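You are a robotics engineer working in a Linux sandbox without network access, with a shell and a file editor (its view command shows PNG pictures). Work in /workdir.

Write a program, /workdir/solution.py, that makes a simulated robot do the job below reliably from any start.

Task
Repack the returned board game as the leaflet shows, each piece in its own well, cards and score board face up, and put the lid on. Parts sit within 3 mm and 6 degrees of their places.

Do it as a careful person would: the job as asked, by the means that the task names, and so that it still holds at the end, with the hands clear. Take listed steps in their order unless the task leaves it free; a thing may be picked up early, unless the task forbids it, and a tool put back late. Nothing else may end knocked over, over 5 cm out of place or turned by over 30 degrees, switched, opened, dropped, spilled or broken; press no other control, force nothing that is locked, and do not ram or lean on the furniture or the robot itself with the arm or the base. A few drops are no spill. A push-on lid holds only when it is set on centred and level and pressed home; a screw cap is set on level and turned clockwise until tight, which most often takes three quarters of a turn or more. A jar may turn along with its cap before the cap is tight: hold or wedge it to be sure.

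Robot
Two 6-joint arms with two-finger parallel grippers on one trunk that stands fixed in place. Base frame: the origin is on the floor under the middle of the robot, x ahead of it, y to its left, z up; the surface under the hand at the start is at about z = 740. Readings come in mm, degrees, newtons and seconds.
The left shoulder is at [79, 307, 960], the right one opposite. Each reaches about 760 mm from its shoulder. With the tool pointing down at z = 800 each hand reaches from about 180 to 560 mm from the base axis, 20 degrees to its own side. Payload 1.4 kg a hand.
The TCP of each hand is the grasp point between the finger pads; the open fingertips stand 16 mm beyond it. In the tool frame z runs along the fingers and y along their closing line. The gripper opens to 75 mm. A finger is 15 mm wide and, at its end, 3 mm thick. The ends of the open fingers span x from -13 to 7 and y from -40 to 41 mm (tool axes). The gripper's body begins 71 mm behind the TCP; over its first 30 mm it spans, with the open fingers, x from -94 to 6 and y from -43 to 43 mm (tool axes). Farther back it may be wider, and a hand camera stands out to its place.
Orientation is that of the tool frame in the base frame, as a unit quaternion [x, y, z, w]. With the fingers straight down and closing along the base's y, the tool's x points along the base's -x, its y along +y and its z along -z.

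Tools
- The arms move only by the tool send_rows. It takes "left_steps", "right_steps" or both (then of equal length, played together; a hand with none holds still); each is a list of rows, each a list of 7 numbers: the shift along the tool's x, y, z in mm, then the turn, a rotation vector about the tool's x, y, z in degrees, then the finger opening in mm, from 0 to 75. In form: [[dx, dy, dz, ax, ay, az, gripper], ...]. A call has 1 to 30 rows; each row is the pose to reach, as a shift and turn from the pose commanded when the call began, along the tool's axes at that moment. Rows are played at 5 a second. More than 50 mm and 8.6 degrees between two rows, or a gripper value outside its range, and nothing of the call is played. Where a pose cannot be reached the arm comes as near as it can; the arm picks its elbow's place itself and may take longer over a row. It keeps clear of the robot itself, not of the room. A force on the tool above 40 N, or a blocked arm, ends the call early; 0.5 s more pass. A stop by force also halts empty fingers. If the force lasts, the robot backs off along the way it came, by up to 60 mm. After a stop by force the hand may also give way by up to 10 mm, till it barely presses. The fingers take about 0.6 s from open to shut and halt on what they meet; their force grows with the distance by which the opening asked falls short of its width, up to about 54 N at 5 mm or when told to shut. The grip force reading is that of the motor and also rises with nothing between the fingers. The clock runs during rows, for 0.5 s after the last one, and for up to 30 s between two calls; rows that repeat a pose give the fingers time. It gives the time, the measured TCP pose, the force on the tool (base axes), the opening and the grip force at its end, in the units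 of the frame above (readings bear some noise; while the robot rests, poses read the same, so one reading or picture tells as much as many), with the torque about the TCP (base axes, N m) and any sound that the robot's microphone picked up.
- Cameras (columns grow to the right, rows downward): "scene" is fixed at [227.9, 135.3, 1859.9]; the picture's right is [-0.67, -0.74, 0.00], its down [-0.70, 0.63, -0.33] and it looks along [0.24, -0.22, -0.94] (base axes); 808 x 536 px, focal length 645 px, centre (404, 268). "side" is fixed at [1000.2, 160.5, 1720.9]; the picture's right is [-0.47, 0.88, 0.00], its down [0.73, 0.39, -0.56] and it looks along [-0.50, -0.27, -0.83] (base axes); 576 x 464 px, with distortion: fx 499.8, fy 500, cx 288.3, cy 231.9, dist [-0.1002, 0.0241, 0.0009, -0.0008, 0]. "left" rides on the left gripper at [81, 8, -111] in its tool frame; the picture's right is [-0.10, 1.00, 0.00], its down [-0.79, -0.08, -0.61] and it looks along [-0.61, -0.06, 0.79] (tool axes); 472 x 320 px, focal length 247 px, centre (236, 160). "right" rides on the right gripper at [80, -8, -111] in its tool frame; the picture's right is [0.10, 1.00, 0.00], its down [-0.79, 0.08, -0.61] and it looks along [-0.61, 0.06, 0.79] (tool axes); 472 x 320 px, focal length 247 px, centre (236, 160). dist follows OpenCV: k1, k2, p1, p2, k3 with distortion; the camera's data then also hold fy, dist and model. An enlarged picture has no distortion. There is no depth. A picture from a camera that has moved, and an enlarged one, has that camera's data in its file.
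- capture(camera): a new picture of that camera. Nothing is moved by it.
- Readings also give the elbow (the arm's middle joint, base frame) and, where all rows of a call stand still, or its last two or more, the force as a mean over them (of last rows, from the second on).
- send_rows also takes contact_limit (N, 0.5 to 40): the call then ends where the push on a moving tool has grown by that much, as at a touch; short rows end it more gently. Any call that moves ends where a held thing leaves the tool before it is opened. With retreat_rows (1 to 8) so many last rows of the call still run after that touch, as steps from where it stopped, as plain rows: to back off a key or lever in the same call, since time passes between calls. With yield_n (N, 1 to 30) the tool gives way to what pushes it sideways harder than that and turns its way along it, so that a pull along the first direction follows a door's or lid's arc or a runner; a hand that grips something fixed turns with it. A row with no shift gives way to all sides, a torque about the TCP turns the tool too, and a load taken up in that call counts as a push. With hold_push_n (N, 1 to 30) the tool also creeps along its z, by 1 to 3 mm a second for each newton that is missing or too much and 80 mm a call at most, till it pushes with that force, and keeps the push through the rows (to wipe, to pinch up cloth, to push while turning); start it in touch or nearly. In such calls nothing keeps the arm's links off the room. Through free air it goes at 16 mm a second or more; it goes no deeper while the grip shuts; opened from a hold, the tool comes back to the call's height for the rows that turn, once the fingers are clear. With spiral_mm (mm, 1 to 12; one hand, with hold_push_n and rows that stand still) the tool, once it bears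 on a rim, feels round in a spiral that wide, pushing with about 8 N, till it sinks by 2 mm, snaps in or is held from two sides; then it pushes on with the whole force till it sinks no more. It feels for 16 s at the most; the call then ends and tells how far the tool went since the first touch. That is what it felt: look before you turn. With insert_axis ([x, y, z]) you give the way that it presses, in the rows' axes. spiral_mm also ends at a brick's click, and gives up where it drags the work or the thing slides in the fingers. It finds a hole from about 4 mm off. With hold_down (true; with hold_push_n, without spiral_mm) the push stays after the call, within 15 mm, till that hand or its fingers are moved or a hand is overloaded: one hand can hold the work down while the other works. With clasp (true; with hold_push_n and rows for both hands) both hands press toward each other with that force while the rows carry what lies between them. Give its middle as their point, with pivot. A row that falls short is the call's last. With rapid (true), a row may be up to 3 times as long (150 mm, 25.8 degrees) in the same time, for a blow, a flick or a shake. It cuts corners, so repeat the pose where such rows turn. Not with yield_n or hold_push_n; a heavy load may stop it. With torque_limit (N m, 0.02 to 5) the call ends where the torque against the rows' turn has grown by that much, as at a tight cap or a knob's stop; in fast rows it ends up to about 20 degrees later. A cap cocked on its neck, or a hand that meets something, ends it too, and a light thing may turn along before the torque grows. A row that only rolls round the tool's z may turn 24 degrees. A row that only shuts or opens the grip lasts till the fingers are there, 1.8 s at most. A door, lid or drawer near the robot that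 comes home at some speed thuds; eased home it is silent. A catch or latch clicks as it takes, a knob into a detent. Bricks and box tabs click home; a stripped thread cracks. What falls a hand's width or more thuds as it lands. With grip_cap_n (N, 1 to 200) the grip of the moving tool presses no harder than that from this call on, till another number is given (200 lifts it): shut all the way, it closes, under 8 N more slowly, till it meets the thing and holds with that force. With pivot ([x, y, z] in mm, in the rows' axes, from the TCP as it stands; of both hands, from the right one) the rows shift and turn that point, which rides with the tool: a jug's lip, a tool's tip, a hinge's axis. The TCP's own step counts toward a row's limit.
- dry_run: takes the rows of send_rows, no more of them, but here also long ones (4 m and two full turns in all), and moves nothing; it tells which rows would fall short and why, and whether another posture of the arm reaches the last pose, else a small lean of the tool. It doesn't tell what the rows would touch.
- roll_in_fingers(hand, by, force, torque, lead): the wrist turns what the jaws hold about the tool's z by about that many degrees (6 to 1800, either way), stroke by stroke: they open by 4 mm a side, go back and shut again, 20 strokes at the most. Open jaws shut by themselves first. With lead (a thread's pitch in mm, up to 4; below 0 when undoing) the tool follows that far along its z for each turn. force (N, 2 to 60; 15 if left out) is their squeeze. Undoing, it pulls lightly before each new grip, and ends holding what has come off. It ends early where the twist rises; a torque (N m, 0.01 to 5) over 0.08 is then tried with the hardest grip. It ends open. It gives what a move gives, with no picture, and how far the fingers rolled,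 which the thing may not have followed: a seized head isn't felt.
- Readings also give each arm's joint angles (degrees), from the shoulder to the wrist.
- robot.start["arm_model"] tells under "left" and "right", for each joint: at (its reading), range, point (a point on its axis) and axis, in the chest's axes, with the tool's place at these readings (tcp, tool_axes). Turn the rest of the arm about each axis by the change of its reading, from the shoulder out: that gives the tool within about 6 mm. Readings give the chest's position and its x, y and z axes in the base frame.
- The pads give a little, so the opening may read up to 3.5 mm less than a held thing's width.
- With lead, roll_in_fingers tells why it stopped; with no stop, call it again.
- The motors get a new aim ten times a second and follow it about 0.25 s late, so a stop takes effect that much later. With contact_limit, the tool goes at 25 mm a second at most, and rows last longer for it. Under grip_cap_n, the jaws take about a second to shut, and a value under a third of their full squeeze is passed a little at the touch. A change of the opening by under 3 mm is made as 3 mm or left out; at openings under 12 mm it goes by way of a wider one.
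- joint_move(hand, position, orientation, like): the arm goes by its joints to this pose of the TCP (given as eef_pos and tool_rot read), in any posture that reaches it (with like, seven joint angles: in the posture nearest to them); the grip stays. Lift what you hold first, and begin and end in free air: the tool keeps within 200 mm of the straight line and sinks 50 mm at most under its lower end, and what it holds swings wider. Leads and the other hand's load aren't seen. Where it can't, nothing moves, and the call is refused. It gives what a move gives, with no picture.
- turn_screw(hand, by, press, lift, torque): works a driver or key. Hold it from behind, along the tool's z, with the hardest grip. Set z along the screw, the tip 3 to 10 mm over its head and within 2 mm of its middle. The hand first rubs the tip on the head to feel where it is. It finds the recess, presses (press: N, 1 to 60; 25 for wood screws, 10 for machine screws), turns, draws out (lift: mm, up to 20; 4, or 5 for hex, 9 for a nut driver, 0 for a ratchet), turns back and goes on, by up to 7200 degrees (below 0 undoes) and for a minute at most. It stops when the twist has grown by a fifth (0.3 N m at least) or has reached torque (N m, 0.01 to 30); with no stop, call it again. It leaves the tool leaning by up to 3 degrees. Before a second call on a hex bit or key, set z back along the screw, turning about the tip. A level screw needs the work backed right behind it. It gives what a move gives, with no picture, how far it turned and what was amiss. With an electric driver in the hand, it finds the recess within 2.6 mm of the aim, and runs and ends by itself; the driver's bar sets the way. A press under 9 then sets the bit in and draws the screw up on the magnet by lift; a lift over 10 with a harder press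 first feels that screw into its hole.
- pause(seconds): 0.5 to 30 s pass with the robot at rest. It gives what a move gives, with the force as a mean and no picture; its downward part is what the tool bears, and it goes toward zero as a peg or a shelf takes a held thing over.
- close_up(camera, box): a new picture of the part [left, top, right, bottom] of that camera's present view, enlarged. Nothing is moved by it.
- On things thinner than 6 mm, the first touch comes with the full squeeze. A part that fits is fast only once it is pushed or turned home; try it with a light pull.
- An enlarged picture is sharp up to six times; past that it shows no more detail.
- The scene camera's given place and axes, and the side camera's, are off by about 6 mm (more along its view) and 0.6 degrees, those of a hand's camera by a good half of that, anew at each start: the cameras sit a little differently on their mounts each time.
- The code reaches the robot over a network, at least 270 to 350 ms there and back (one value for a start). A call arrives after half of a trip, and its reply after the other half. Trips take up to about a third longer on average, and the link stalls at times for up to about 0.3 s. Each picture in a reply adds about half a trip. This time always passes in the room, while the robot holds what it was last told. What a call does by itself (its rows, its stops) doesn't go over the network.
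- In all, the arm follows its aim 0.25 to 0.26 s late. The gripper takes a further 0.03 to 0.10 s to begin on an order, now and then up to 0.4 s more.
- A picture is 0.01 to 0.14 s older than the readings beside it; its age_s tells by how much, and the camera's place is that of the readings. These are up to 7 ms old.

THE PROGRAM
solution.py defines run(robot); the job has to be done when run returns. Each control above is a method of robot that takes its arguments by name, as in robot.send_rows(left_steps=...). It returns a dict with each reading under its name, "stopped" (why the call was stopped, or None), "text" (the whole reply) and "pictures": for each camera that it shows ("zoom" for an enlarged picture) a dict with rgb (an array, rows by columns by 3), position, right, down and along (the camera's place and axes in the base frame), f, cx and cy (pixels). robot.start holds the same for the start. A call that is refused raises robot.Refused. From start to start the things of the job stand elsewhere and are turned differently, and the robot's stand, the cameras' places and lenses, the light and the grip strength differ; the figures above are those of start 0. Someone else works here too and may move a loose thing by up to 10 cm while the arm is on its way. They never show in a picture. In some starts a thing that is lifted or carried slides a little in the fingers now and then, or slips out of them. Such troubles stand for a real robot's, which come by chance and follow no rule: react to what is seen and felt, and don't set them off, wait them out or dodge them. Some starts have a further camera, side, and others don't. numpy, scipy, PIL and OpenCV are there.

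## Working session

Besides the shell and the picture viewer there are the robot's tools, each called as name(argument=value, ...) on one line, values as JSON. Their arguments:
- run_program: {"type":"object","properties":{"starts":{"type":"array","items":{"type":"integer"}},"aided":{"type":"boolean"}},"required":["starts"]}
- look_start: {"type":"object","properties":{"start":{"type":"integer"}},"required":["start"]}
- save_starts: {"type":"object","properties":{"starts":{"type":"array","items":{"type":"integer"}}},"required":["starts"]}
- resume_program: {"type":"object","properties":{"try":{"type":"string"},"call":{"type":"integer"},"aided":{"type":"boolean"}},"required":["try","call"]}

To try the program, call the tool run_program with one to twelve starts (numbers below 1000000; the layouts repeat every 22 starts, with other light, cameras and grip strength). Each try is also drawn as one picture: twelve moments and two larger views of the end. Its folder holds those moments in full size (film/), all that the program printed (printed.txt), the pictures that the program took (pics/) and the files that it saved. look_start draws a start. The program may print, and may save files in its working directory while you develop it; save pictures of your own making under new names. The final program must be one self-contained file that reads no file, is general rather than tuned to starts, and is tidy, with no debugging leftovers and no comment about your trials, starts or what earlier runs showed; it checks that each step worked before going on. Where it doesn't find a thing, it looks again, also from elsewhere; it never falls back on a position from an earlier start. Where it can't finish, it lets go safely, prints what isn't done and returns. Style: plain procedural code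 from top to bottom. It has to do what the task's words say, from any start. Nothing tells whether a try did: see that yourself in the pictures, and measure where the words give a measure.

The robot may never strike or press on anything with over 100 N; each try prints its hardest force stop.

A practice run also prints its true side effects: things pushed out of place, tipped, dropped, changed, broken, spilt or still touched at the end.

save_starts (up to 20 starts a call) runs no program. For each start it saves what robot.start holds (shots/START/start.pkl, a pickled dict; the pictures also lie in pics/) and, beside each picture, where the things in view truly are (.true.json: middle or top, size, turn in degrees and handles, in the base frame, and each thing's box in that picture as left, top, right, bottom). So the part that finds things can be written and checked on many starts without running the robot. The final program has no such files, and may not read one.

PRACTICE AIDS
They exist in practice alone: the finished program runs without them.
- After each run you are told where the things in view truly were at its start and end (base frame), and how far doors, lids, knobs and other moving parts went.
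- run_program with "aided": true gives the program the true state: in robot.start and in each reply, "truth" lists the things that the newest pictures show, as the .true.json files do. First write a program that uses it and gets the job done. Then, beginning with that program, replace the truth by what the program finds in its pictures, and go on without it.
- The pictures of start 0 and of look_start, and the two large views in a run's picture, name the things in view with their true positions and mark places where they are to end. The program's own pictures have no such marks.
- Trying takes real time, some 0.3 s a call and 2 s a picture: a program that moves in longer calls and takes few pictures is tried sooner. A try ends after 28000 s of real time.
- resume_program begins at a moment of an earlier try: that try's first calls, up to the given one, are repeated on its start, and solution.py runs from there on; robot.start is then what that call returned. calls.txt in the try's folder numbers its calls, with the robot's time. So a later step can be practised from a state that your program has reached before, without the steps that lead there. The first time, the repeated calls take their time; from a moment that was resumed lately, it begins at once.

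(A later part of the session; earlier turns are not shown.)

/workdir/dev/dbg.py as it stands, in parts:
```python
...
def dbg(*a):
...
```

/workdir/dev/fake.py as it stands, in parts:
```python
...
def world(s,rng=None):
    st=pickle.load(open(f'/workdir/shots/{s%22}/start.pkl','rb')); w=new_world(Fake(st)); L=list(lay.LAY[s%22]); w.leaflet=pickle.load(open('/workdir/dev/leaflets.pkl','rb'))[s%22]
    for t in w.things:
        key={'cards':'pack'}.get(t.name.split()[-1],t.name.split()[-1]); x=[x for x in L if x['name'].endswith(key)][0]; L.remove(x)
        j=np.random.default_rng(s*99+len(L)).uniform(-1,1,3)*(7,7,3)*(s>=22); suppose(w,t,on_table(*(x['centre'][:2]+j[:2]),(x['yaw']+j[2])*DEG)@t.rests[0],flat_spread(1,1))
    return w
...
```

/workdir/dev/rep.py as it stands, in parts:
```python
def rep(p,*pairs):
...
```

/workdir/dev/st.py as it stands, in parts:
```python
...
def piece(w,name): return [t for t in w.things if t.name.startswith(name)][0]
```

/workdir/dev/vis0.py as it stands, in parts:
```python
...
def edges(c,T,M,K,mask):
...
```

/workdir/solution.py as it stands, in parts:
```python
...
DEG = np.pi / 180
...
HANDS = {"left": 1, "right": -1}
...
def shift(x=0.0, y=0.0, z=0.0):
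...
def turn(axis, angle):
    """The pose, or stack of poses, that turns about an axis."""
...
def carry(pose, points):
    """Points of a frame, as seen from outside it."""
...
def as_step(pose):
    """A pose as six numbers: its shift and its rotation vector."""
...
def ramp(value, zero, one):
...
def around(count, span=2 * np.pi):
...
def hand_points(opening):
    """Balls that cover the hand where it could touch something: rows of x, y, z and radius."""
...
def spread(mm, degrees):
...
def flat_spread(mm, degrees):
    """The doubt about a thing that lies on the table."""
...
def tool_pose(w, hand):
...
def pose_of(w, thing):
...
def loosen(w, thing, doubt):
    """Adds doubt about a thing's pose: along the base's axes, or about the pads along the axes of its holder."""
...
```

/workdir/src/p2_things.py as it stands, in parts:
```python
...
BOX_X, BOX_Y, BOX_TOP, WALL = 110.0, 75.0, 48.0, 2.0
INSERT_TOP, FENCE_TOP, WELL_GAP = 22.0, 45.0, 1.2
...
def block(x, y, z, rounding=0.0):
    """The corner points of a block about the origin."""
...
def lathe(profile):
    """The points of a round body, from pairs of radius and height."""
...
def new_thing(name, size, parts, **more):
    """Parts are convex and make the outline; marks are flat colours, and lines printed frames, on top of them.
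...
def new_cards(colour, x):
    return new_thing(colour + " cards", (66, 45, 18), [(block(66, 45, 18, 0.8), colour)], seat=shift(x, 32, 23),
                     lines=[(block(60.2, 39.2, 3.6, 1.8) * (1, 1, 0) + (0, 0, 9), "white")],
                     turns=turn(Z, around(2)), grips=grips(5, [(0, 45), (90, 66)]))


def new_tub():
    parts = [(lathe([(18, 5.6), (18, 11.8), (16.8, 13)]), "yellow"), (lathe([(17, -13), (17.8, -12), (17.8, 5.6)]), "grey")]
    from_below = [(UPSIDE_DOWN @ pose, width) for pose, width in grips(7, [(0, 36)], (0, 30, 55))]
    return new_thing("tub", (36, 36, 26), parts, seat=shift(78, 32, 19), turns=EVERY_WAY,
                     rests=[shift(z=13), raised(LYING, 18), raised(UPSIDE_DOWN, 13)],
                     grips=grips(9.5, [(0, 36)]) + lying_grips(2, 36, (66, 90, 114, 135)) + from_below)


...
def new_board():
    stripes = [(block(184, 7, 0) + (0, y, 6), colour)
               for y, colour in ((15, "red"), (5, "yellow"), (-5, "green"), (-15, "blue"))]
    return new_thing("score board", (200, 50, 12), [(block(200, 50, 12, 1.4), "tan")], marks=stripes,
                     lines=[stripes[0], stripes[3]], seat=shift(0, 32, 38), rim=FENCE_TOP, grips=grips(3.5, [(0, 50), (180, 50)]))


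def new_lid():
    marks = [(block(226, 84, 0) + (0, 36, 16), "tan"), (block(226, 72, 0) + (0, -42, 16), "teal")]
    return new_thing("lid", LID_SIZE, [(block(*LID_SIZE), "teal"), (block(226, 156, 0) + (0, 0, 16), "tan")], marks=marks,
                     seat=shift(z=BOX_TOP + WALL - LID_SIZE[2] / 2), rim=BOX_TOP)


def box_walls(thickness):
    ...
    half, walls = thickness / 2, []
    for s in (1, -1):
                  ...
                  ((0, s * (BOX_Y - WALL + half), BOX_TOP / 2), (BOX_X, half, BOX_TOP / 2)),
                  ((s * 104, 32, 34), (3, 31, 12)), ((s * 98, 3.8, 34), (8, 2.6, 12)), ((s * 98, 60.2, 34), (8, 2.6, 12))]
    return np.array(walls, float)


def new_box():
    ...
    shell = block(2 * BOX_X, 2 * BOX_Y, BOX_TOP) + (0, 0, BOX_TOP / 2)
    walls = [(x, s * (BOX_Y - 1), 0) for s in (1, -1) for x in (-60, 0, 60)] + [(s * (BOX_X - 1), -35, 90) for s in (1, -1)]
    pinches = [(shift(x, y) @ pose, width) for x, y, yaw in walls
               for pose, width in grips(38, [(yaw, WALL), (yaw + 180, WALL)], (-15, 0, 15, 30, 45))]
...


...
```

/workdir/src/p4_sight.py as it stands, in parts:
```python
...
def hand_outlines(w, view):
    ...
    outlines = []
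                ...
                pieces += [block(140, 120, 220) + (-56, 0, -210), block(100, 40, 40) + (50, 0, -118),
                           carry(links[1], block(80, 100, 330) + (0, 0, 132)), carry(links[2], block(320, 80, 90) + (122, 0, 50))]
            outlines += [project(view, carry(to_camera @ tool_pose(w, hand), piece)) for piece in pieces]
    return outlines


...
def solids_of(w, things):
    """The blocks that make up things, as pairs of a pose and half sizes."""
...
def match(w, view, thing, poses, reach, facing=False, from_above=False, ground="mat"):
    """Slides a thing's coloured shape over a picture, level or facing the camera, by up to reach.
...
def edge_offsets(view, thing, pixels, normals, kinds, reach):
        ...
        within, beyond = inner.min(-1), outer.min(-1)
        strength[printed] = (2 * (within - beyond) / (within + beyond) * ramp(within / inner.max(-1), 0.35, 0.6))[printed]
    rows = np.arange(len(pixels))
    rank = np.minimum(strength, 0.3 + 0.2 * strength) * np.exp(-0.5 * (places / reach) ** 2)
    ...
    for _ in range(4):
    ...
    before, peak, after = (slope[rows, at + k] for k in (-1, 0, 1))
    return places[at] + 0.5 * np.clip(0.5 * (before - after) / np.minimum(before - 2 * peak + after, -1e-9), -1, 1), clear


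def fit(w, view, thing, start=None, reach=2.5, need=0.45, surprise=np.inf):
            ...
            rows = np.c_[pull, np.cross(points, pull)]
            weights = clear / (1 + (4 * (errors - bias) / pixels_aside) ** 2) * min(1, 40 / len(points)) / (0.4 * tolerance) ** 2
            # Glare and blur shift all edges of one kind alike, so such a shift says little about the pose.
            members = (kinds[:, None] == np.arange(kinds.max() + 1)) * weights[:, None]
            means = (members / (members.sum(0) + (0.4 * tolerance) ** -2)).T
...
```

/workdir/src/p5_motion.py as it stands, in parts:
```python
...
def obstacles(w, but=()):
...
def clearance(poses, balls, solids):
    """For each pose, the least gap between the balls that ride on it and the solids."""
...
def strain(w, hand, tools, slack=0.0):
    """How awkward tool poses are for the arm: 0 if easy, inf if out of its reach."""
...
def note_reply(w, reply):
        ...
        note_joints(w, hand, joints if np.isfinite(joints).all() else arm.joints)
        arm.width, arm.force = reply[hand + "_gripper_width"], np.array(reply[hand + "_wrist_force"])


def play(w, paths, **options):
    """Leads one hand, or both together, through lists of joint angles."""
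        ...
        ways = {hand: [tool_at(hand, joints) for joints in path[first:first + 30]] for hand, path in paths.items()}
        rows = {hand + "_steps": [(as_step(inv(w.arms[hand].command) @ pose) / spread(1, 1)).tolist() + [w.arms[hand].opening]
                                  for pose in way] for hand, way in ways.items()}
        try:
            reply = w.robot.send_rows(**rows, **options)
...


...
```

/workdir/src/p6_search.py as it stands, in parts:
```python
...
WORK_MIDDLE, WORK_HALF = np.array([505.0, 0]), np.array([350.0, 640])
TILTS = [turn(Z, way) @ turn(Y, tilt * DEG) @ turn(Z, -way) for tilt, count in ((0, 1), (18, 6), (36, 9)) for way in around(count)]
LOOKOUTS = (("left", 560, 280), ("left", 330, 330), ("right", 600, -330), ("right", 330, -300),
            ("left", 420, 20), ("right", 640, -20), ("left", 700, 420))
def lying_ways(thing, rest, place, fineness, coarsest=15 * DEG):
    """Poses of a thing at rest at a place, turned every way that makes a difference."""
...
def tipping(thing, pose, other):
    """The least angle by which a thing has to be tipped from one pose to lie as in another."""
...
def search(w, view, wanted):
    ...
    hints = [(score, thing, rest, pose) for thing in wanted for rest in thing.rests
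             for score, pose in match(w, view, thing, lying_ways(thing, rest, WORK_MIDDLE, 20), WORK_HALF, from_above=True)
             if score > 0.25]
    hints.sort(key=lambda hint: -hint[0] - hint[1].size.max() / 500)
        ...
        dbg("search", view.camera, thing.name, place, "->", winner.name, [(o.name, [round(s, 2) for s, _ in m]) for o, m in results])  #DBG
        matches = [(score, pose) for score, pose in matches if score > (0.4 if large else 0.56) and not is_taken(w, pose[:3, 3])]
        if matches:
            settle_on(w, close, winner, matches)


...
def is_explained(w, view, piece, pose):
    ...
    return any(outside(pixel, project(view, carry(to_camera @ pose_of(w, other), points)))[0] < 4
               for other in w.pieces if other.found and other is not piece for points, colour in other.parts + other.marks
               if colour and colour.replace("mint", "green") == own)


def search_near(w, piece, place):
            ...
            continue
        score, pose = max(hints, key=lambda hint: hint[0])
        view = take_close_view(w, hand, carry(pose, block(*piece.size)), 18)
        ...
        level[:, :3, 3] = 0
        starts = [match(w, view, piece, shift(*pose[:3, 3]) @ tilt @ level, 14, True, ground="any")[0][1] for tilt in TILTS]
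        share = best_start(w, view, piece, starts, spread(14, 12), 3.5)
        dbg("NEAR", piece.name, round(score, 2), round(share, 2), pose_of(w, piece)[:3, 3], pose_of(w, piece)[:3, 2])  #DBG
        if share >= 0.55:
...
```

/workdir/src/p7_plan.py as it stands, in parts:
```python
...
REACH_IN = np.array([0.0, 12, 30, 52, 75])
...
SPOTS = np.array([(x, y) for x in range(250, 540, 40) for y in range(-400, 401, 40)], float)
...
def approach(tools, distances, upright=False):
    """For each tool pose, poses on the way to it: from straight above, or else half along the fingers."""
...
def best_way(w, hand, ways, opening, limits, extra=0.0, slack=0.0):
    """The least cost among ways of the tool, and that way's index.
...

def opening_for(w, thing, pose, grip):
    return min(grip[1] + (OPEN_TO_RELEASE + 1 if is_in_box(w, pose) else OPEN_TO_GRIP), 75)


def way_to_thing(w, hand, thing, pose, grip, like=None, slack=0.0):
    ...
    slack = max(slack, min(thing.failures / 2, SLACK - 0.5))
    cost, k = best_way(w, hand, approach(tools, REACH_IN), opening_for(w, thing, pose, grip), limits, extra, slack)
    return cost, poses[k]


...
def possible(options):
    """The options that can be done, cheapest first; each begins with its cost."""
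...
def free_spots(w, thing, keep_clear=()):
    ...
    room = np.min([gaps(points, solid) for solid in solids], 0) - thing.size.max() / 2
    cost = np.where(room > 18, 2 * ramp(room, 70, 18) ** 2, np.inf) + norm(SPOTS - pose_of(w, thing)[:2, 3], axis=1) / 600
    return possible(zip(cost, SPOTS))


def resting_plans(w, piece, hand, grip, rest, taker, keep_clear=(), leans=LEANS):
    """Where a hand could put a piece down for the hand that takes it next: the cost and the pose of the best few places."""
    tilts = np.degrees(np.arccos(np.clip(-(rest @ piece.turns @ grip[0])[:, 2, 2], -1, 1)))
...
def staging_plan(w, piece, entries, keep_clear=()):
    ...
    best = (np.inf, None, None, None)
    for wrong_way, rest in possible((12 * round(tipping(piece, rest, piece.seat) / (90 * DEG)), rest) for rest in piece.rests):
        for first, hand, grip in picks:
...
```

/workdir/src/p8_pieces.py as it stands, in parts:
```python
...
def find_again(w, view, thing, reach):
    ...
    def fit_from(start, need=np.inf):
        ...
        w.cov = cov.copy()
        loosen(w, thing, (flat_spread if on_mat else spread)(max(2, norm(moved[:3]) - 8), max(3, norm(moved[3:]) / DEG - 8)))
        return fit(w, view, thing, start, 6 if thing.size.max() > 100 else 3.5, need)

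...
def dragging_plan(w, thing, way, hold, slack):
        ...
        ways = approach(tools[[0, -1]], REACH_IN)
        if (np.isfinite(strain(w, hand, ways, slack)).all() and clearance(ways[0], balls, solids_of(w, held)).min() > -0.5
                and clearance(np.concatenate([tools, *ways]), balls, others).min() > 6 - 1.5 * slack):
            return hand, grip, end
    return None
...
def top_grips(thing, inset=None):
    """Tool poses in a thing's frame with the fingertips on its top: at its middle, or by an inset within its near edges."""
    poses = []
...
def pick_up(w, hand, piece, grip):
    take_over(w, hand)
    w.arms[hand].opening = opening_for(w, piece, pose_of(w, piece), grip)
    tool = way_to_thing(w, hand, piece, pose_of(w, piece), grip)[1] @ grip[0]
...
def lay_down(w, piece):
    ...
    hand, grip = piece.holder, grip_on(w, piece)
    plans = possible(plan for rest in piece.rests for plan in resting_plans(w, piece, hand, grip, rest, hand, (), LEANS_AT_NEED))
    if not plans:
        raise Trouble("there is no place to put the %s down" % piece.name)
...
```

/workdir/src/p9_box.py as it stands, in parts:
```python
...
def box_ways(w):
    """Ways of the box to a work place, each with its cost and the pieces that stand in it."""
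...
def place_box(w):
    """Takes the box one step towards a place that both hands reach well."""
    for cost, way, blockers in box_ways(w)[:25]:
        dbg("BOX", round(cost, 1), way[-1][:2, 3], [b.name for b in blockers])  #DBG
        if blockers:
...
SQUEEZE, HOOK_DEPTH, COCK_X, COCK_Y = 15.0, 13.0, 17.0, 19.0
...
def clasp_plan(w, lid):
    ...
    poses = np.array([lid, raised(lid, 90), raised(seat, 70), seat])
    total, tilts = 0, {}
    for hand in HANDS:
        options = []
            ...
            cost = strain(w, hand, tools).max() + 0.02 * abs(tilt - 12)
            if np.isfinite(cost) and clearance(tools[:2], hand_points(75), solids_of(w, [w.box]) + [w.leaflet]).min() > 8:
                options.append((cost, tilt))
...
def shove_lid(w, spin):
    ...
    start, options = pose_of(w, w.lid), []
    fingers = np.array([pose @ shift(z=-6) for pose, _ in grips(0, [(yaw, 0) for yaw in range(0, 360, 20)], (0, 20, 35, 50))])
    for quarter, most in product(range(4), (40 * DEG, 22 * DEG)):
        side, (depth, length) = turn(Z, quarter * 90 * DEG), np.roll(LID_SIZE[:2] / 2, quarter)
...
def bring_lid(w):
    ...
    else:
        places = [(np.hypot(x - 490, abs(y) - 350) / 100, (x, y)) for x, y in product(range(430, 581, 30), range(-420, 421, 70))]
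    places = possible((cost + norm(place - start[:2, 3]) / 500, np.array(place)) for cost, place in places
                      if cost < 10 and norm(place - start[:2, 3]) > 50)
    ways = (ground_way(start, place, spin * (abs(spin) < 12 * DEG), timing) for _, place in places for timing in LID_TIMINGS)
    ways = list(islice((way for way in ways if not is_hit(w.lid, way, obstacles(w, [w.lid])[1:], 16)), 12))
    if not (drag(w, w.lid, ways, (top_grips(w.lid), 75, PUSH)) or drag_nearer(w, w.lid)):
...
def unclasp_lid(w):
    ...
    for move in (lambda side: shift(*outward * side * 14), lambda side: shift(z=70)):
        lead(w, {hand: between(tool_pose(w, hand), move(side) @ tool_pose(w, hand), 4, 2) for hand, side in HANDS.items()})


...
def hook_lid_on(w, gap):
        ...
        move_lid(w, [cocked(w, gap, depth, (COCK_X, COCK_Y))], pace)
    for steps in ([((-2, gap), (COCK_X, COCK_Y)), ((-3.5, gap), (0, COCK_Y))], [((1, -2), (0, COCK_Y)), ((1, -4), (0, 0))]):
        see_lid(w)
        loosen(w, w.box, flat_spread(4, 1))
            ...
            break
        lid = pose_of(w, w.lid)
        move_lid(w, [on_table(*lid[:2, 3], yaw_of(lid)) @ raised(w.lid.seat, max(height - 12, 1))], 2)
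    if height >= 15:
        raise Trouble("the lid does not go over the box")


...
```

```bash
cd /workdir; cat > dev/e.py <<'EOF'
from rep import *
rep('src/p2_things.py',
'''    parts = [(lathe([(18, 5.6), (18, 11.8), (16.8, 13)]), "yellow"), (lathe([(17, -13), (17.8, -12), (17.8, 5.6)]), "grey")]
''','''    parts = [(lathe([(18, 5.6), (18, 11.8), (16.8, 13)]), "yellow"),
             (lathe([(17, -13), (17.8, -12), (17.8, 5.6)]), "grey")]
''',
'''seat=shift(0, 32, 38), rim=FENCE_TOP, grips=grips(3.5, [(0, 50), (180, 50)]))''',
'''seat=shift(0, 32, 38), rim=FENCE_TOP,
                     grips=grips(3.5, [(0, 50), (180, 50)]))''',
'''"tan")], marks=marks,
                     seat=shift(z=BOX_TOP''','''"tan")],
                     marks=marks, seat=shift(z=BOX_TOP''',
'''                  ((s * 104, 32, 34), (3, 31, 12)), ((s * 98, 3.8, 34), (8, 2.6, 12)), ((s * 98, 60.2, 34), (8, 2.6, 12))]''',
'''                  ((s * 104, 32, 34), (3, 31, 12)),
                  ((s * 98, 3.8, 34), (8, 2.6, 12)), ((s * 98, 60.2, 34), (8, 2.6, 12))]''',
'''for x in (-60, 0, 60)] + [(s * (BOX_X - 1), -35, 90) for s in (1, -1)]''',
'''for x in (-60, 0, 60)]
    walls += [(s * (BOX_X - 1), -35, 90) for s in (1, -1)]''',
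'''    return new_thing(colour + " cards", (66, 45, 18), [(block(66, 45, 18, 0.8), colour)], seat=shift(x, 32, 23),''',
'''    return new_thing(colour + " card pack", (66, 45, 18), [(block(66, 45, 18, 0.8), colour)], seat=shift(x, 32, 23),''')
rep('src/p4_sight.py',
'''carry(links[1], block(80, 100, 330) + (0, 0, 132)), carry(links[2], block(320, 80, 90) + (122, 0, 50))]''',
'''carry(links[1], block(80, 100, 330) + (0, 0, 132)),
                           carry(links[2], block(320, 80, 90) + (122, 0, 50))]''',
'''        strength[printed] = (2 * (within - beyond) / (within + beyond) * ramp(within / inner.max(-1), 0.35, 0.6))[printed]
''','''        whiteness = ramp(within / inner.max(-1), 0.35, 0.6)
        strength[printed] = (2 * (within - beyond) / (within + beyond) * whiteness)[printed]
''',
'''    return places[at] + 0.5 * np.clip(0.5 * (before - after) / np.minimum(before - 2 * peak + after, -1e-9), -1, 1), clear
''','''    crest = np.clip(0.5 * (before - after) / np.minimum(before - 2 * peak + after, -1e-9), -1, 1)
    return places[at] + 0.5 * crest, clear
''',
'''            weights = clear / (1 + (4 * (errors - bias) / pixels_aside) ** 2) * min(1, 40 / len(points)) / (0.4 * tolerance) ** 2
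''','''            weights = clear / (1 + (4 * (errors - bias) / pixels_aside) ** 2)
            weights = weights * min(1, 40 / len(points)) / (0.4 * tolerance) ** 2
''')
rep('src/p5_motion.py',
'''        rows = {hand + "_steps": [(as_step(inv(w.arms[hand].command) @ pose) / spread(1, 1)).tolist() + [w.arms[hand].opening]
                                  for pose in way] for hand, way in ways.items()}
''','''        rows = {hand + "_steps": [row_for(w.arms[hand], pose) for pose in way] for hand, way in ways.items()}
''',
'''def play(w, paths''','''def row_for(arm, pose):
    return (as_step(inv(arm.command) @ pose) / spread(1, 1)).tolist() + [arm.opening]


def play(w, paths''',
'''        arm.width, arm.force = reply[hand + "_gripper_width"], np.array(reply[hand + "_wrist_force"])
''','''        arm.width = reply[hand + "_gripper_width"]
        arm.force = np.array(reply[hand + "_wrist_force"])  #DBG
''')
rep('src/p6_search.py',
'''@ turn(Z, -way) for tilt, count in ((0, 1), (18, 6), (36, 9)) for way in around(count)]''',
'''@ turn(Z, -way)
         for tilt, count in ((0, 1), (18, 6), (36, 9)) for way in around(count)]''',
'''             for score, pose in match(w, view, thing, lying_ways(thing, rest, WORK_MIDDLE, 20), WORK_HALF, from_above=True)
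             if score > 0.25]''',
'''             for poses in [lying_ways(thing, rest, WORK_MIDDLE, 20)]
             for score, pose in match(w, view, thing, poses, WORK_HALF, from_above=True) if score > 0.25]''',
'''for score, pose in matches if score > (0.4 if large else 0.56) and not''','''for score, pose in matches
                   if score > (0.4 if large else 0.56) and not''',
'''               for other in w.pieces if other.found and other is not piece for points, colour in other.parts + other.marks
               if colour and''','''               for other in w.pieces if other.found and other is not piece
               for points, colour in other.parts + other.marks if colour and''',
'''        starts = [match(w, view, piece, shift(*pose[:3, 3]) @ tilt @ level, 14, True, ground="any")[0][1] for tilt in TILTS]''',
'''        starts = [match(w, view, piece, shift(*pose[:3, 3]) @ tilt @ level, 14, True, ground="any")[0][1]
                  for tilt in TILTS]''',
'''        score, pose = max(hints, key=lambda hint: hint[0])''','''        _, pose = max(hints, key=lambda hint: hint[0])''',
'''dbg("NEAR", piece.name, round(score, 2), round(share''','''dbg("NEAR", piece.name, round(_, 2), round(share''')
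rep('src/p7_plan.py',
'''    cost = np.where(room > 18, 2 * ramp(room, 70, 18) ** 2, np.inf) + norm(SPOTS - pose_of(w, thing)[:2, 3], axis=1) / 600
''','''    cost = np.where(room > 18, 2 * ramp(room, 70, 18) ** 2, np.inf)
    cost += norm(SPOTS - pose_of(w, thing)[:2, 3], axis=1) / 600
''',
'''"""Where a hand could put a piece down for the hand that takes it next: the cost and the pose of the best few places."""''',
'''"""The costs and poses of the best few places where a hand could put a piece down for the hand that takes it."""''',
'''    for wrong_way, rest in possible((12 * round(tipping(piece, rest, piece.seat) / (90 * DEG)), rest) for rest in piece.rests):''',
'''    rests = possible((12 * round(tipping(piece, rest, piece.seat) / (90 * DEG)), rest) for rest in piece.rests)
    for wrong_way, rest in rests:''',
'def opening_for(w, thing, pose, grip):','def opening_for(w, pose, grip):',
'opening_for(w, thing, pose, grip), limits','opening_for(w, pose, grip), limits')
rep('src/p8_pieces.py',
'opening_for(w, piece, pose_of(w, piece), grip)','opening_for(w, pose_of(w, piece), grip)',
'''        loosen(w, thing, (flat_spread if on_mat else spread)(max(2, norm(moved[:3]) - 8), max(3, norm(moved[3:]) / DEG - 8)))
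''','''        mm, degrees = max(2, norm(moved[:3]) - 8), max(3, norm(moved[3:]) / DEG - 8)
        loosen(w, thing, flat_spread(mm, degrees) if on_mat else spread(mm, degrees))
''',
'''        if (np.isfinite(strain(w, hand, ways, slack)).all() and clearance(ways[0], balls, solids_of(w, held)).min() > -0.5
''','''        if (np.isfinite(strain(w, hand, ways, slack)).all()
                and clearance(ways[0], balls, solids_of(w, held)).min() > -0.5
''',
'''"""Tool poses in a thing's frame with the fingertips on its top: at its middle, or by an inset within its near edges."""''',
'''"""Tool poses in a thing's frame with the fingertips on its top: at its middle, or inset from its near edges."""''',
'''    plans = possible(plan for rest in piece.rests for plan in resting_plans(''','''    plans = possible(plan for rest in piece.rests
                     for plan in resting_plans(''')
rep('src/p9_box.py',
'''    total, tilts = 0, {}
''','''    total, tilts, solids = 0, {}, solids_of(w, [w.box]) + [w.leaflet]
''',
'''hand_points(75), solids_of(w, [w.box]) + [w.leaflet]).min() > 8''','''hand_points(75), solids).min() > 8''',
'''    fingers = np.array([pose @ shift(z=-6) for pose, _ in grips(0,''','''    fingers = np.array([pose @ shift(z=-6)
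                        for pose, _ in grips(0,''',
'''/ 100, (x, y)) for x, y in product(range(430''','''/ 100, (x, y))
                  for x, y in product(range(430''',
'''(abs(spin) < 12 * DEG), timing) for _, place in places for''','''(abs(spin) < 12 * DEG), timing)
            for _, place in places for''',
'''@ tool_pose(w, hand), 4, 2) for hand, side in HANDS.items()})''','''@ tool_pose(w, hand), 4, 2)
                 for hand, side in HANDS.items()})''',
'''    for steps in ([((-2, gap), (COCK_X, COCK_Y)), ((-3.5, gap), (0, COCK_Y))], [((1, -2)''',
'''    for steps in ([((-2, gap), (COCK_X, COCK_Y)), ((-3.5, gap), (0, COCK_Y))],
                  [((1, -2)''',
'''    lid = pose_of(w, w.lid)
    plans = [(*best_way(w, hand, approach(lid @ np.array(top_grips(w.lid)), REACH_IN), 75, [(obstacles(w, w.things), 3, 18)]), hand)
             for hand in HANDS]
    _, k, hand = min(plans)
''','''    lid = pose_of(w, w.lid)
    ways = approach(lid @ np.array(top_grips(w.lid)), REACH_IN)
    _, k, hand = min((*best_way(w, hand, ways, 75, [(obstacles(w, w.things), 3, 18)]), hand) for hand in HANDS)
''',
'''    for cost, way, blockers in box_ways(w)[:25]:
        dbg("BOX", round(cost, 1)''','''    for _, way, blockers in box_ways(w)[:25]:
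        dbg("BOX", round(_, 1)''')
EOF
PYTHONPATH=dev python dev/e.py; python dev/build.py final; awk 'length>120{print FNR": "$0}' solution.py; python -c "import ast;ast.parse(open('solution.py').read())"; python dev/build.py; sed -i "s/{'cards':'pack'}.get(t.name.split()\[-1\],t.name.split()\[-1\])/t.name.split()[-1]/" dev/fake.py dev/o3.py; cat dev/dbg.py | head -80
```

```text
2518 lines
2613 lines
import os as _os, pickle as _pickle, time as _time
_D=Record(n=0,log=None,save=True,last=None,keep=True,t0=_time.time())
np.set_printoptions(precision=2,suppress=True,linewidth=200)
def dbg(*a):
    if _D.log is None: _D.log=open('log.txt','w') if _D.save else open('/dev/null','w')
    print(*a,*(['t=%.0f/%.0f'%(getattr(_D,'clock',0),_time.time()-_D.t0)] if a and str(a[0]).isupper() else []),file=_D.log,flush=True)
def dbg_fit(w,view,thing,L):
    if L['need']==np.inf and _D.save: return
    _D.n+=1; _D.last=L
    st=as_step(inv(L['expected'])@L['pose']); R=L['world'][:3,:3]
    dbg('  fit',_D.n,view.camera,thing.name,'f%d n%d share %.2f'%(view.f,len(L['points']),L['share']),'step',R@st[:3],R@st[3:]/DEG,'chi %.1f'%np.sqrt(st@inv(L['prior'])@st),'' if L['share']>=L['need'] else 'REJECT')
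    im=np.clip(view.rgb[...,::-1],0,255).astype(np.uint8).copy()
    for u,e,c in zip(project(view,carry(L['pose'],L['points'])),L['errors'],L['clear']):
        cv2.circle(im,(int(u[0]*4-2),int(u[1]*4-2)),3,(0,255,0) if abs(e)<L['tolerance'] and c>.3 else (255,0,255),-1,cv2.LINE_AA,2)
    cv2.putText(im,'%d %s %.2f'%(_D.n,thing.name,L['share']),(4,16),0,.55,(255,255,255),1,cv2.LINE_AA)
    _D.im=im
    if _D.save:
        _os.makedirs('dbg',exist_ok=True); cv2.imwrite('dbg/%04d.jpg'%_D.n,im,[1,85])
        if _D.keep: _pickle.dump(dict(view=Record(**{**view.__dict__,'rgb':np.round(view.rgb).astype(np.uint8)}),name=thing.name,pose=L['pose'],expected=L['expected'],prior=L['prior'],outlines=L['outlines'],camera=L['camera'],solids=L['solids'],share=L['share'],held=thing.holder,width={h:a.width for h,a in w.arms.items()},mount=w.value.get(view.camera)),open('dbg/%04d.pkl'%_D.n,'wb'))
def dbg_play(w,paths,reply):
    for h in paths:
        e=as_step(inv(w.arms[h].command)@read_pose(reply,h))
        bad=reply['stopped'] or [k for k in reply if 'out of reach' in k]
        if bad or norm(reply[h+'_wrist_force'])>14: dbg('  play',h,'t=%.0f'%reply['clock'],'err',w.arms[h].command[:3,:3]@e[:3],'F',reply[h+'_wrist_force'],bad or '')
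    _D.clock=reply['clock']
    if _D.save:
        with open('joints.txt','a') as f:
            for h in paths: print(_D.calls,h,len(paths[h]),*np.round(commanded_joints(w,h)/DEG,3),*np.round(w.arms[h].joints/DEG,3),*reply[h+'_wrist_force'],*np.round(tool_pose(w,h)[:3,3],2),file=f)
def dbg_state(w):
    for h in HANDS: dbg(h,'off',w.value[h+' offset']/DEG,'base',as_step(shift(*-shoulder(h))@w.value[h+' base'])/spread(1,1),'mount',w.value[h][:3,3],'given',w.arms[h].mount[:3,3])
    for t in w.things: dbg('   ',t.name,t.found and (pose_of(w,t)[:3,3],round(yaw_of(pose_of(w,t))/DEG,1),round(pose_of(w,t)[2,2],2)),'packed' if t.packed else '')
    dbg('leaflet',w.leaflet and (w.leaflet[0][:3,3],yaw_of(w.leaflet[0])/DEG,w.leaflet[1]))

_D.resume=None
class _Count:
    def __init__(s,robot):
        s._r=robot; s._n=0; s.start=robot.start; s.Refused=robot.Refused
        if _D.resume: s._n=_D.resume[1]; s.start=_pickle.load(open(_D.resume[0]+'/state/start.pkl','rb'))
        _os.makedirs('state',exist_ok=True); _pickle.dump({k:v for k,v in s.start.items()},open('state/start.pkl','wb'))
    def __getattr__(s,k):
        f=getattr(s._r,k)
        def g(**kw):
            s._n+=1; _D.calls=s._n
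            r=f(**kw)
            for key in r:
                if 'sound' in key or 'heard' in key: dbg('  sound',key,r[key])
            return r
        return g
_STATIC=('parts','marks','solids','rests','turns','grips','seat','rim','size','edges','kinds','round')
def dbg_save(w):
    d={k:v for k,v in w.__dict__.items() if k not in ('robot','box','lid','pieces','things')}
    th=[{k:v for k,v in t.__dict__.items() if k not in _STATIC} for t in w.things]
    _pickle.dump((d,th),open('state/%04d.pkl'%w.robot._n,'wb')); dbg('== state',w.robot._n)
def dbg_load(w):
    if not _D.resume: return True
    d,th=_pickle.load(open('%s/state/%04d.pkl'%_D.resume,'rb')); w.__dict__.update(d)
    for t,x in zip(w.things,th): t.__dict__.update(x)
    for h in HANDS:
        if h+' bend' not in w.value: add_unknown(w,h+' bend',np.zeros(6),np.zeros(6))
    return False
```

run_program(starts=[110,111,112,113,114,115,116,117,118,119,120])

```text
start 110: the program ran to its end; ended at 1128 s after 655 calls; force stops 0; side effects: none; picture: runs/058_start110/film.png
truly, at the start (base frame, mm): blue game box middle [520.0, -90.0, 764.0], turned -90.0 degrees; game pawn middle [540.0, 180.0, 756.0], turned 149.0 degrees; game pawn middle [454.0, 135.0, 756.0], turned -132.0 degrees; game pawn middle [630.0, 105.0, 756.0], turned -15.0 degrees; game pawn middle [590.0, 267.0, 756.0], turned -69.0 degrees; game die middle [345.0, -62.0, 749.0], turned 5.0 degrees; game die middle [477.0, -233.0, 749.0], turned -30.0 degrees; sand timer middle [536.0, 254.0, 775.0], turned -60.0 degrees; token tub middle [538.0, 127.0, 753.0], turned 75.0 degrees; card pack middle [653.0, -49.0, 749.0], turned 141.0 degrees; card pack middle [455.0, 295.0, 749.0], turned 108.0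 degrees; score board middle [288.0, -284.0, 746.0], turned -58.0 degrees; picture lid middle [549.0, -427.0, 756.0], turned 106.0 degrees
truly, at the end (base frame, mm): blue game box middle [311.0, -7.0, 764.0], turned 91.0 degrees; game pawn middle [354.0, -91.0, 761.0], turned 133.0 degrees; game pawn middle [354.0, -59.0, 761.0], turned 125.0 degrees; game pawn middle [353.0, -28.0, 761.0], turned -102.0 degrees; game pawn middle [353.0, 2.0, 761.0], turned -21.0 degrees; game die middle [359.0, 40.0, 762.0], turned -89.0 degrees; game die middle [359.0, 77.0, 762.0], turned -89.0 degrees; sand timer middle [326.0, 56.0, 761.0], turned 1.0 degrees; token tub middle [277.0, 72.0, 759.0], turned -103.0 degrees; card pack middle [280.0, -72.0, 763.0], turned 91.0 degrees; score board middle [278.0, -8.0, 778.0], turned 91.0 degrees; picture lid middle [312.0, -7.0, 774.0], turned 91.0 degrees
The game is packed and its lid is on.

start 111: the program ran to its end; ended at 1149 s after 680 calls; force stops 0; side effects: none; picture: runs/058_start111/film.png
truly, at the start (base frame, mm): blue game box middle [589.0, -66.0, 764.0], turned 178.0 degrees; game pawn middle [493.0, 323.0, 756.0], turned -146.0 degrees; game pawn middle [466.0, 66.0, 756.0], turned -167.0 degrees; game pawn middle [551.0, 193.0, 756.0], turned -96.0 degrees; game pawn middle [425.0, 7.0, 756.0], turned 152.0 degrees; game die middle [361.0, -154.0, 749.0], turned -4.0 degrees; game die middle [425.0, -74.0, 749.0], turned -136.0 degrees; sand timer middle [475.0, 167.0, 775.0], turned -161.0 degrees; token tub middle [576.0, 67.0, 753.0], turned 150.0 degrees; card pack middle [542.0, 437.0, 749.0], turned -44.0 degrees; card pack middle [428.0, 227.0, 749.0], turned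 -173.0 degrees; score board middle [455.0, -330.0, 746.0], turned 73.0 degrees; picture lid middle [681.0, -441.0, 756.0], turned -60.0 degrees
truly, at the end (base frame, mm): blue game box middle [319.0, -5.0, 764.0], turned -89.0 degrees; game pawn middle [275.0, 49.0, 761.0], turned 75.0 degrees; game pawn middle [276.0, -13.0, 761.0], turned -130.0 degrees; game die middle [269.0, -52.0, 762.0], turned 1.0 degrees; game die middle [269.0, -87.0, 762.0], turned -89.0 degrees; token tub middle [353.0, -84.0, 759.0], turned -32.0 degrees; card pack middle [351.0, 60.0, 763.0], turned 91.0 degrees; card pack middle [350.0, -18.0, 763.0], turned 91.0 degrees; score board middle [350.0, -4.0, 778.0], turned -89.0 degrees; picture lid middle [319.0, -4.0, 774.0], turned -89.0 degrees
Trouble: the yellow pawn is not where it was.
The game is packed and its lid is on.

start 112: the program ran to its end; ended at 1087 s after 635 calls; force stops 0; side effects: none; picture: runs/058_start112/film.png
truly, at the start (base frame, mm): blue game box middle [590.0, -19.0, 764.0], turned 9.0 degrees; game pawn middle [365.0, -33.0, 756.0], turned -90.0 degrees; game pawn middle [364.0, 92.0, 756.0], turned -20.0 degrees; game pawn middle [487.0, 165.0, 756.0], turned -88.0 degrees; game pawn middle [548.0, 345.0, 756.0], turned -122.0 degrees; game die middle [367.0, 153.0, 749.0], turned 139.0 degrees; game die middle [601.0, 190.0, 749.0], turned -24.0 degrees; sand timer middle [640.0, 141.0, 775.0], turned 146.0 degrees; token tub middle [403.0, -158.0, 753.0], turned 50.0 degrees; card pack middle [585.0, 291.0, 749.0], turned -2.0 degrees; card pack middle [283.0, 330.0, 749.0], turned 130.0 degrees; score board middle [360.0, -309.0, 746.0], turned 91.0 degrees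; picture lid middle [577.0, -255.0, 756.0], turned -77.0 degrees
truly, at the end (base frame, mm): blue game box middle [316.0, -1.0, 764.0], turned -88.0 degrees; game pawn middle [270.0, 83.0, 761.0], turned -13.0 degrees; game pawn middle [270.0, 52.0, 761.0], turned -64.0 degrees; game pawn middle [272.0, 21.0, 761.0], turned 125.0 degrees; game pawn middle [272.0, -10.0, 761.0], turned -44.0 degrees; game die middle [270.0, -85.0, 762.0], turned 92.0 degrees; game die middle [267.0, -48.0, 762.0], turned 2.0 degrees; sand timer middle [301.0, -64.0, 761.0], turned 2.0 degrees; token tub middle [350.0, -79.0, 759.0], turned 141.0 degrees; card pack middle [345.0, 64.0, 763.0], turned -88.0 degrees; card pack middle [348.0, -14.0, 763.0], turned 92.0 degrees; score board middle [347.0, -1.0, 778.0], turned -88.0 degrees; picture lid middle [316.0, -1.0, 774.0], turned -88.0 degrees
The game is packed and its lid is on.

start 113: the program ran to its end; ended at 1021 s after 650 calls; force stops 0; side effects: none; picture: runs/058_start113/film.png
truly, at the start (base frame, mm): blue game box middle [338.0, -15.0, 764.0], turned -162.0 degrees; game pawn middle [341.0, 225.0, 756.0], turned 65.0 degrees; game pawn middle [588.0, 23.0, 756.0], turned -6.0 degrees; game pawn middle [435.0, 197.0, 756.0], turned 122.0 degrees; game pawn middle [492.0, 369.0, 756.0], turned 156.0 degrees; game die middle [558.0, 286.0, 749.0], turned 107.0 degrees; game die middle [482.0, 274.0, 749.0], turned 56.0 degrees; sand timer middle [291.0, 355.0, 775.0], turned -19.0 degrees; token tub middle [614.0, 321.0, 753.0], turned 31.0 degrees; card pack middle [656.0, 28.0, 749.0], turned 31.0 degrees; card pack middle [502.0, 445.0, 749.0], turned -164.0 degrees;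 score board middle [278.0, -187.0, 746.0], turned 172.0 degrees; picture lid middle [571.0, -168.0, 756.0], turned -87.0 degrees
truly, at the end (base frame, mm): blue game box middle [311.0, -3.0, 764.0], turned -90.0 degrees; game pawn middle [268.0, 83.0, 761.0], turned -40.0 degrees; game pawn middle [267.0, 52.0, 761.0], turned -63.0 degrees; game pawn middle [267.0, 21.0, 761.0], turned 63.0 degrees; game pawn middle [267.0, -10.0, 761.0], turned 81.0 degrees; game die middle [260.0, -85.0, 762.0], turned 1.0 degrees; game die middle [261.0, -50.0, 762.0], turned -1.0 degrees; sand timer middle [293.0, -64.0, 761.0], turned 180.0 degrees; token tub middle [342.0, -80.0, 759.0], turned -74.0 degrees; card pack middle [343.0, 61.0, 763.0], turned 89.0 degrees; card pack middle [342.0, -17.0, 763.0], turned 90.0 degrees; score board middle [342.0, -4.0, 778.0], turned -90.0 degrees; picture lid middle [312.0, -4.0, 774.0], turned -90.0 degrees
Trouble: the box is not where it was.
The game is packed and its lid is on.

start 114: the program ran to its end; ended at 1134 s after 647 calls; force stops 0; side effects: none; picture: runs/058_start114/film.png
truly, at the start (base frame, mm): blue game box middle [462.0, -142.0, 764.0], turned -175.0 degrees; game pawn middle [605.0, 222.0, 756.0], turned -88.0 degrees; game pawn middle [470.0, 172.0, 756.0], turned 140.0 degrees; game pawn middle [552.0, 95.0, 756.0], turned 69.0 degrees; game pawn middle [525.0, 182.0, 756.0], turned 174.0 degrees; game die middle [679.0, -136.0, 749.0], turned -84.0 degrees; game die middle [629.0, -34.0, 749.0], turned 159.0 degrees; sand timer middle [428.0, 38.0, 775.0], turned 66.0 degrees; token tub middle [291.0, -64.0, 753.0], turned 128.0 degrees; card pack middle [514.0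, 288.0, 749.0], turned 63.0 degrees; card pack middle [335.0, 261.0, 749.0], turned -159.0 degrees; score board middle [392.0, -364.0, 746.0], turned -50.0 degrees; picture lid middle [594.0, -375.0, 756.0], turned -80.0 degrees
truly, at the end (base frame, mm): blue game box middle [314.0, -40.0, 764.0], turned -90.0 degrees; game pawn middle [270.0, 46.0, 761.0], turned 92.0 degrees; game pawn middle [270.0, 15.0, 761.0], turned 65.0 degrees; game pawn middle [270.0, -16.0, 761.0], turned 25.0 degrees; game pawn middle [270.0, -47.0, 761.0], turned -142.0 degrees; game die middle [264.0, -86.0, 762.0], turned 0.0 degrees; game die middle [265.0, -122.0, 762.0], turned 90.0 degrees; sand timer middle [297.0, -101.0, 761.0], turned -180.0 degrees; token tub middle [347.0, -118.0, 759.0], turned -36.0 degrees; card pack middle [345.0, 24.0, 763.0], turned -90.0 degrees; card pack middle [346.0, -55.0, 763.0], turned -90.0 degrees; score board middle [346.0, -39.0, 778.0], turned -90.0 degrees; picture lid middle [314.0, -41.0, 774.0], turned -90.0 degrees
The game is packed and its lid is on.

start 115: the program ran to its end; ended at 1162 s after 677 calls; force stops 0; side effects: none; picture: runs/058_start115/film.png
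truly, at the start (base frame, mm): blue game box middle [460.0, 24.0, 764.0], turned -174.0 degrees; game pawn middle [640.0, 166.0, 756.0], turned 39.0 degrees; game pawn middle [556.0, 210.0, 756.0], turned -7.0 degrees; game pawn middle [664.0, 309.0, 756.0], turned 54.0 degrees; game pawn middle [402.0, 301.0, 756.0], turned -106.0 degrees; game die middle [461.0, 216.0, 749.0], turned 132.0 degrees; game die middle [474.0, 167.0, 749.0], turned -23.0 degrees; sand timer middle [590.0, 408.0, 775.0], turned 32.0 degrees; token tub middle [625.0, 224.0, 753.0], turned 102.0 degrees; card pack middle [390.0, 184.0, 749.0], turned 48.0 degrees; card pack middle [533.0, 341.0, 749.0], turned 83.0 degrees; score board middle [352.0, -128.0, 746.0], turned 10.0 degrees; picture lid middle [586.0, -270.0, 756.0], turned -98.0 degrees
truly, at the end (base frame, mm): blue game box middle [327.0, -2.0, 764.0], turned -90.0 degrees; game pawn middle [283.0, 83.0, 761.0], turned -81.0 degrees; game pawn middle [283.0, 53.0, 761.0], turned 53.0 degrees; game pawn middle [283.0, 22.0, 761.0], turned -6.0 degrees; game pawn middle [283.0, -9.0, 761.0], turned -151.0 degrees; game die middle [277.0, -83.0, 762.0], turned 90.0 degrees; game die middle [277.0, -47.0, 762.0], turned 91.0 degrees; sand timer middle [310.0, -63.0, 761.0], turned -180.0 degrees; token tub middle [359.0, -80.0, 759.0], turned 88.0 degrees; card pack middle [358.0, 63.0, 763.0], turned -90.0 degrees; card pack middle [358.0, -15.0, 763.0], turned -89.0 degrees; score board middle [359.0, -1.0, 778.0], turned -90.0 degrees; picture lid middle [327.0, -1.0, 774.0], turned -89.0 degrees
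Trouble: the purple card pack is not where it was.
Trouble: the score board does not lie within its fence.
The game is packed and its lid is on.

start 116: the program ran to its end; ended at 1268 s after 768 calls; force stops 0; side effects: none; picture: runs/058_start116/film.png
truly, at the start (base frame, mm): blue game box middle [372.0, -287.0, 764.0], turned -81.0 degrees; game pawn middle [362.0, -112.0, 756.0], turned -17.0 degrees; game pawn middle [521.0, 123.0, 756.0], turned 120.0 degrees; game pawn middle [503.0, 59.0, 756.0], turned -139.0 degrees; game pawn middle [691.0, 314.0, 756.0], turned 8.0 degrees; game die middle [452.0, 58.0, 749.0], turned 158.0 degrees; game die middle [414.0, 156.0, 749.0], turned 163.0 degrees; sand timer middle [279.0, 95.0, 775.0], turned 60.0 degrees; token tub middle [653.0, -84.0, 753.0], turned 166.0 degrees; card pack middle [540.0, -44.0, 749.0], turned 20.0 degrees; card pack middle [662.0, 228.0, 749.0], turned 80.0 degrees; score board middle [473.0, -489.0, 746.0], turned 175.0 degrees; picture lid middle [716.0, -501.0, 756.0], turned 61.0 degrees
truly, at the end (base frame, mm): blue game box middle [313.0, -45.0, 764.0], turned 91.0 degrees; game pawn middle [356.0, -130.0, 761.0], turned -117.0 degrees; game pawn middle [356.0, -100.0, 761.0], turned -132.0 degrees; game pawn middle [355.0, -67.0, 761.0], turned -168.0 degrees; game pawn middle [356.0, -37.0, 761.0], turned -95.0 degrees; game die middle [361.0, 38.0, 762.0], turned -179.0 degrees; game die middle [361.0, 2.0, 762.0], turned -89.0 degrees; sand timer middle [329.0, 17.0, 761.0], turned -179.0 degrees; token tub middle [279.0, 32.0, 759.0], turned -164.0 degrees; card pack middle [281.0, -110.0, 763.0], turned 90.0 degrees; card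 pack middle [281.0, -32.0, 763.0], turned -89.0 degrees; score board middle [279.0, -44.0, 778.0], turned 91.0 degrees; picture lid middle [314.0, -45.0, 774.0], turned 91.0 degrees
Trouble: the green pawn is not where it was.
The game is packed and its lid is on.

start 117: the program ran to its end; ended at 1075 s after 626 calls; force stops 0; side effects: none; picture: runs/058_start117/film.png
truly, at the start (base frame, mm): blue game box middle [580.0, -120.0, 764.0], turned 167.0 degrees; game pawn middle [546.0, 90.0, 756.0], turned 152.0 degrees; game pawn middle [377.0, -43.0, 756.0], turned 109.0 degrees; game pawn middle [434.0, 143.0, 756.0], turned 149.0 degrees; game pawn middle [383.0, 257.0, 756.0], turned -129.0 degrees; game die middle [463.0, 36.0, 749.0], turned 137.0 degrees; game die middle [408.0, -157.0, 749.0], turned -93.0 degrees; sand timer middle [515.0, 17.0, 775.0], turned 14.0 degrees; token tub middle [382.0, 142.0, 753.0], turned 11.0 degrees; card pack middle [662.0, 82.0, 749.0], turned -130.0 degrees; card pack middle [520.0, 385.0, 749.0], turned 15.0 degrees; score board middle [302.0, -349.0, 746.0], turned -73.0 degrees; picture lid middle [579.0, -392.0, 756.0], turned -84.0 degrees
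truly, at the end (base frame, mm): blue game box middle [327.0, -5.0, 764.0], turned -94.0 degrees; game pawn middle [289.0, 83.0, 761.0], turned -109.0 degrees; game pawn middle [287.0, 53.0, 761.0], turned 74.0 degrees; game pawn middle [284.0, 22.0, 761.0], turned 115.0 degrees; game pawn middle [282.0, -9.0, 761.0], turned -179.0 degrees; game die middle [271.0, -84.0, 762.0], turned 85.0 degrees; game die middle [274.0, -48.0, 762.0], turned 177.0 degrees; sand timer middle [306.0, -65.0, 761.0], turned 176.0 degrees; token tub middle [352.0, -83.0, 759.0], turned 21.0 degrees; card pack middle [363.0, 57.0, 763.0], turned 86.0 degrees; card pack middle [357.0, -20.0, 763.0], turned -94.0 degrees; score board middle [359.0, -7.0, 778.0], turned -94.0 degrees; picture lid middle [328.0, -5.0, 774.0], turned -94.0 degrees
The game is packed and its lid is on.

start 118: the program ran to its end; ended at 1186 s after 710 calls; force stops 0; side effects: none; picture: runs/058_start118/film.png
truly, at the start (base frame, mm): blue game box middle [445.0, -60.0, 764.0], turned 97.0 degrees; game pawn middle [583.0, 184.0, 756.0], turned 167.0 degrees; game pawn middle [692.0, -50.0, 756.0], turned 78.0 degrees; game pawn middle [321.0, 244.0, 756.0], turned 61.0 degrees; game pawn middle [550.0, 344.0, 756.0], turned -32.0 degrees; game die middle [561.0, 35.0, 749.0], turned 148.0 degrees; game die middle [499.0, 180.0, 749.0], turned 27.0 degrees; sand timer middle [288.0, -34.0, 775.0], turned -89.0 degrees; token tub middle [601.0, 96.0, 753.0], turned 121.0 degrees; card pack middle [395.0, 154.0, 749.0], turned 148.0 degrees; card pack middle [659.0, 224.0, 749.0], turned -31.0 degrees; score board middle [337.0, -287.0, 746.0], turned -136.0 degrees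; picture lid middle [564.0, -336.0, 756.0], turned -72.0 degrees
truly, at the end (base frame, mm): blue game box middle [323.0, -7.0, 764.0], turned -90.0 degrees; game pawn middle [280.0, 78.0, 761.0], turned 19.0 degrees; game pawn middle [279.0, 46.0, 761.0], turned 154.0 degrees; game pawn middle [279.0, 17.0, 761.0], turned -13.0 degrees; game pawn middle [279.0, -14.0, 761.0], turned 150.0 degrees; game die middle [272.0, -53.0, 762.0], turned 89.0 degrees; game die middle [272.0, -89.0, 762.0], turned -1.0 degrees; sand timer middle [305.0, -69.0, 761.0], turned 0.0 degrees; token tub middle [353.0, -86.0, 759.0], turned -178.0 degrees; card pack middle [354.0, 56.0, 763.0], turned 90.0 degrees; card pack middle [354.0, -21.0, 763.0], turned -90.0 degrees; score board middle [353.0, -8.0, 778.0], turned -90.0 degrees; picture lid middle [323.0, -7.0, 774.0], turned -90.0 degrees
Trouble: the timer is not held so that it can go into its well.
The game is packed and its lid is on.

start 119: the program ran to its end; ended at 1183 s after 712 calls; force stops 0; side effects: none; picture: runs/058_start119/film.png
truly, at the start (base frame, mm): blue game box middle [393.0, 31.0, 764.0], turned -175.0 degrees; game pawn middle [366.0, 202.0, 756.0], turned -149.0 degrees; game pawn middle [677.0, -60.0, 756.0], turned 75.0 degrees; game pawn middle [553.0, 308.0, 756.0], turned -80.0 degrees; game pawn middle [510.0, 334.0, 756.0], turned 179.0 degrees; game die middle [613.0, -94.0, 749.0], turned 61.0 degrees; game die middle [550.0, 86.0, 749.0], turned 12.0 degrees; sand timer middle [582.0, 147.0, 775.0], turned -61.0 degrees; token tub middle [648.0, 221.0, 753.0], turned -4.0 degrees; card pack middle [459.0, 257.0, 749.0], turned 21.0 degrees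; card pack middle [247.0, 327.0, 749.0], turned 78.0 degrees; score board middle [312.0, -215.0, 746.0], turned 1.0 degrees; picture lid middle [582.0, -299.0, 756.0], turned -102.0 degrees
truly, at the end (base frame, mm): blue game box middle [316.0, -1.0, 764.0], turned -91.0 degrees; game pawn middle [274.0, 84.0, 761.0], turned 106.0 degrees; game pawn middle [272.0, 52.0, 761.0], turned 150.0 degrees; game pawn middle [273.0, 22.0, 761.0], turned -50.0 degrees; game pawn middle [272.0, -8.0, 761.0], turned 44.0 degrees; game die middle [264.0, -48.0, 762.0], turned 89.0 degrees; game die middle [264.0, -83.0, 762.0], turned -1.0 degrees; sand timer middle [298.0, -63.0, 761.0], turned -1.0 degrees; token tub middle [346.0, -81.0, 759.0], turned 70.0 degrees; card pack middle [349.0, 62.0, 763.0], turned -90.0 degrees; card pack middle [348.0, -16.0, 763.0], turned -91.0 degrees; score board middle [346.0, -2.0, 778.0], turned -91.0 degrees; picture lid middle [316.0, -1.0, 774.0], turned -91.0 degrees
The game is packed and its lid is on.

start 120: the program ran to its end; ended at 1193 s after 720 calls; force stops 0; side effects: none; picture: runs/058_start120/film.png
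truly, at the start (base frame, mm): blue game box middle [470.0, -142.0, 764.0], turned 42.0 degrees; game pawn middle [437.0, 148.0, 756.0], turned 125.0 degrees; game pawn middle [253.0, 137.0, 756.0], turned 3.0 degrees; game pawn middle [513.0, 27.0, 756.0], turned 54.0 degrees; game pawn middle [376.0, 306.0, 756.0], turned -91.0 degrees; game die middle [440.0, 50.0, 749.0], turned 127.0 degrees; game die middle [464.0, 191.0, 749.0], turned 163.0 degrees; sand timer middle [647.0, 234.0, 775.0], turned -30.0 degrees; token tub middle [423.0, 359.0, 753.0], turned 83.0 degrees; card pack middle [664.0, -36.0, 749.0], turned -175.0 degrees; card pack middle [550.0, 179.0, 749.0], turned -80.0 degrees; score board middle [441.0, -396.0, 746.0], turned -76.0 degrees; picture lid middle [704.0, -444.0, 756.0], turned 15.0 degrees
truly, at the end (base frame, mm): blue game box middle [324.0, -6.0, 764.0], turned 90.0 degrees; game pawn middle [366.0, -90.0, 761.0], turned 170.0 degrees; game pawn middle [367.0, -59.0, 761.0], turned 140.0 degrees; game pawn middle [367.0, -28.0, 761.0], turned 145.0 degrees; game pawn middle [368.0, 3.0, 761.0], turned 180.0 degrees; game die middle [373.0, 40.0, 762.0], turned 90.0 degrees; game die middle [373.0, 77.0, 762.0], turned -90.0 degrees; sand timer middle [341.0, 57.0, 761.0], turned 0.0 degrees; token tub middle [293.0, 73.0, 759.0], turned -81.0 degrees; card pack middle [291.0, -69.0, 763.0], turned -90.0 degrees; card pack middle [292.0, 9.0, 763.0], turned 90.0 degrees; score board middle [291.0, -6.0, 778.0], turned 90.0 degrees; picture lid middle [324.0, -6.0, 774.0], turned 90.0 degrees
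Trouble: no hand can grip the tub.
The game is packed and its lid is on.
```

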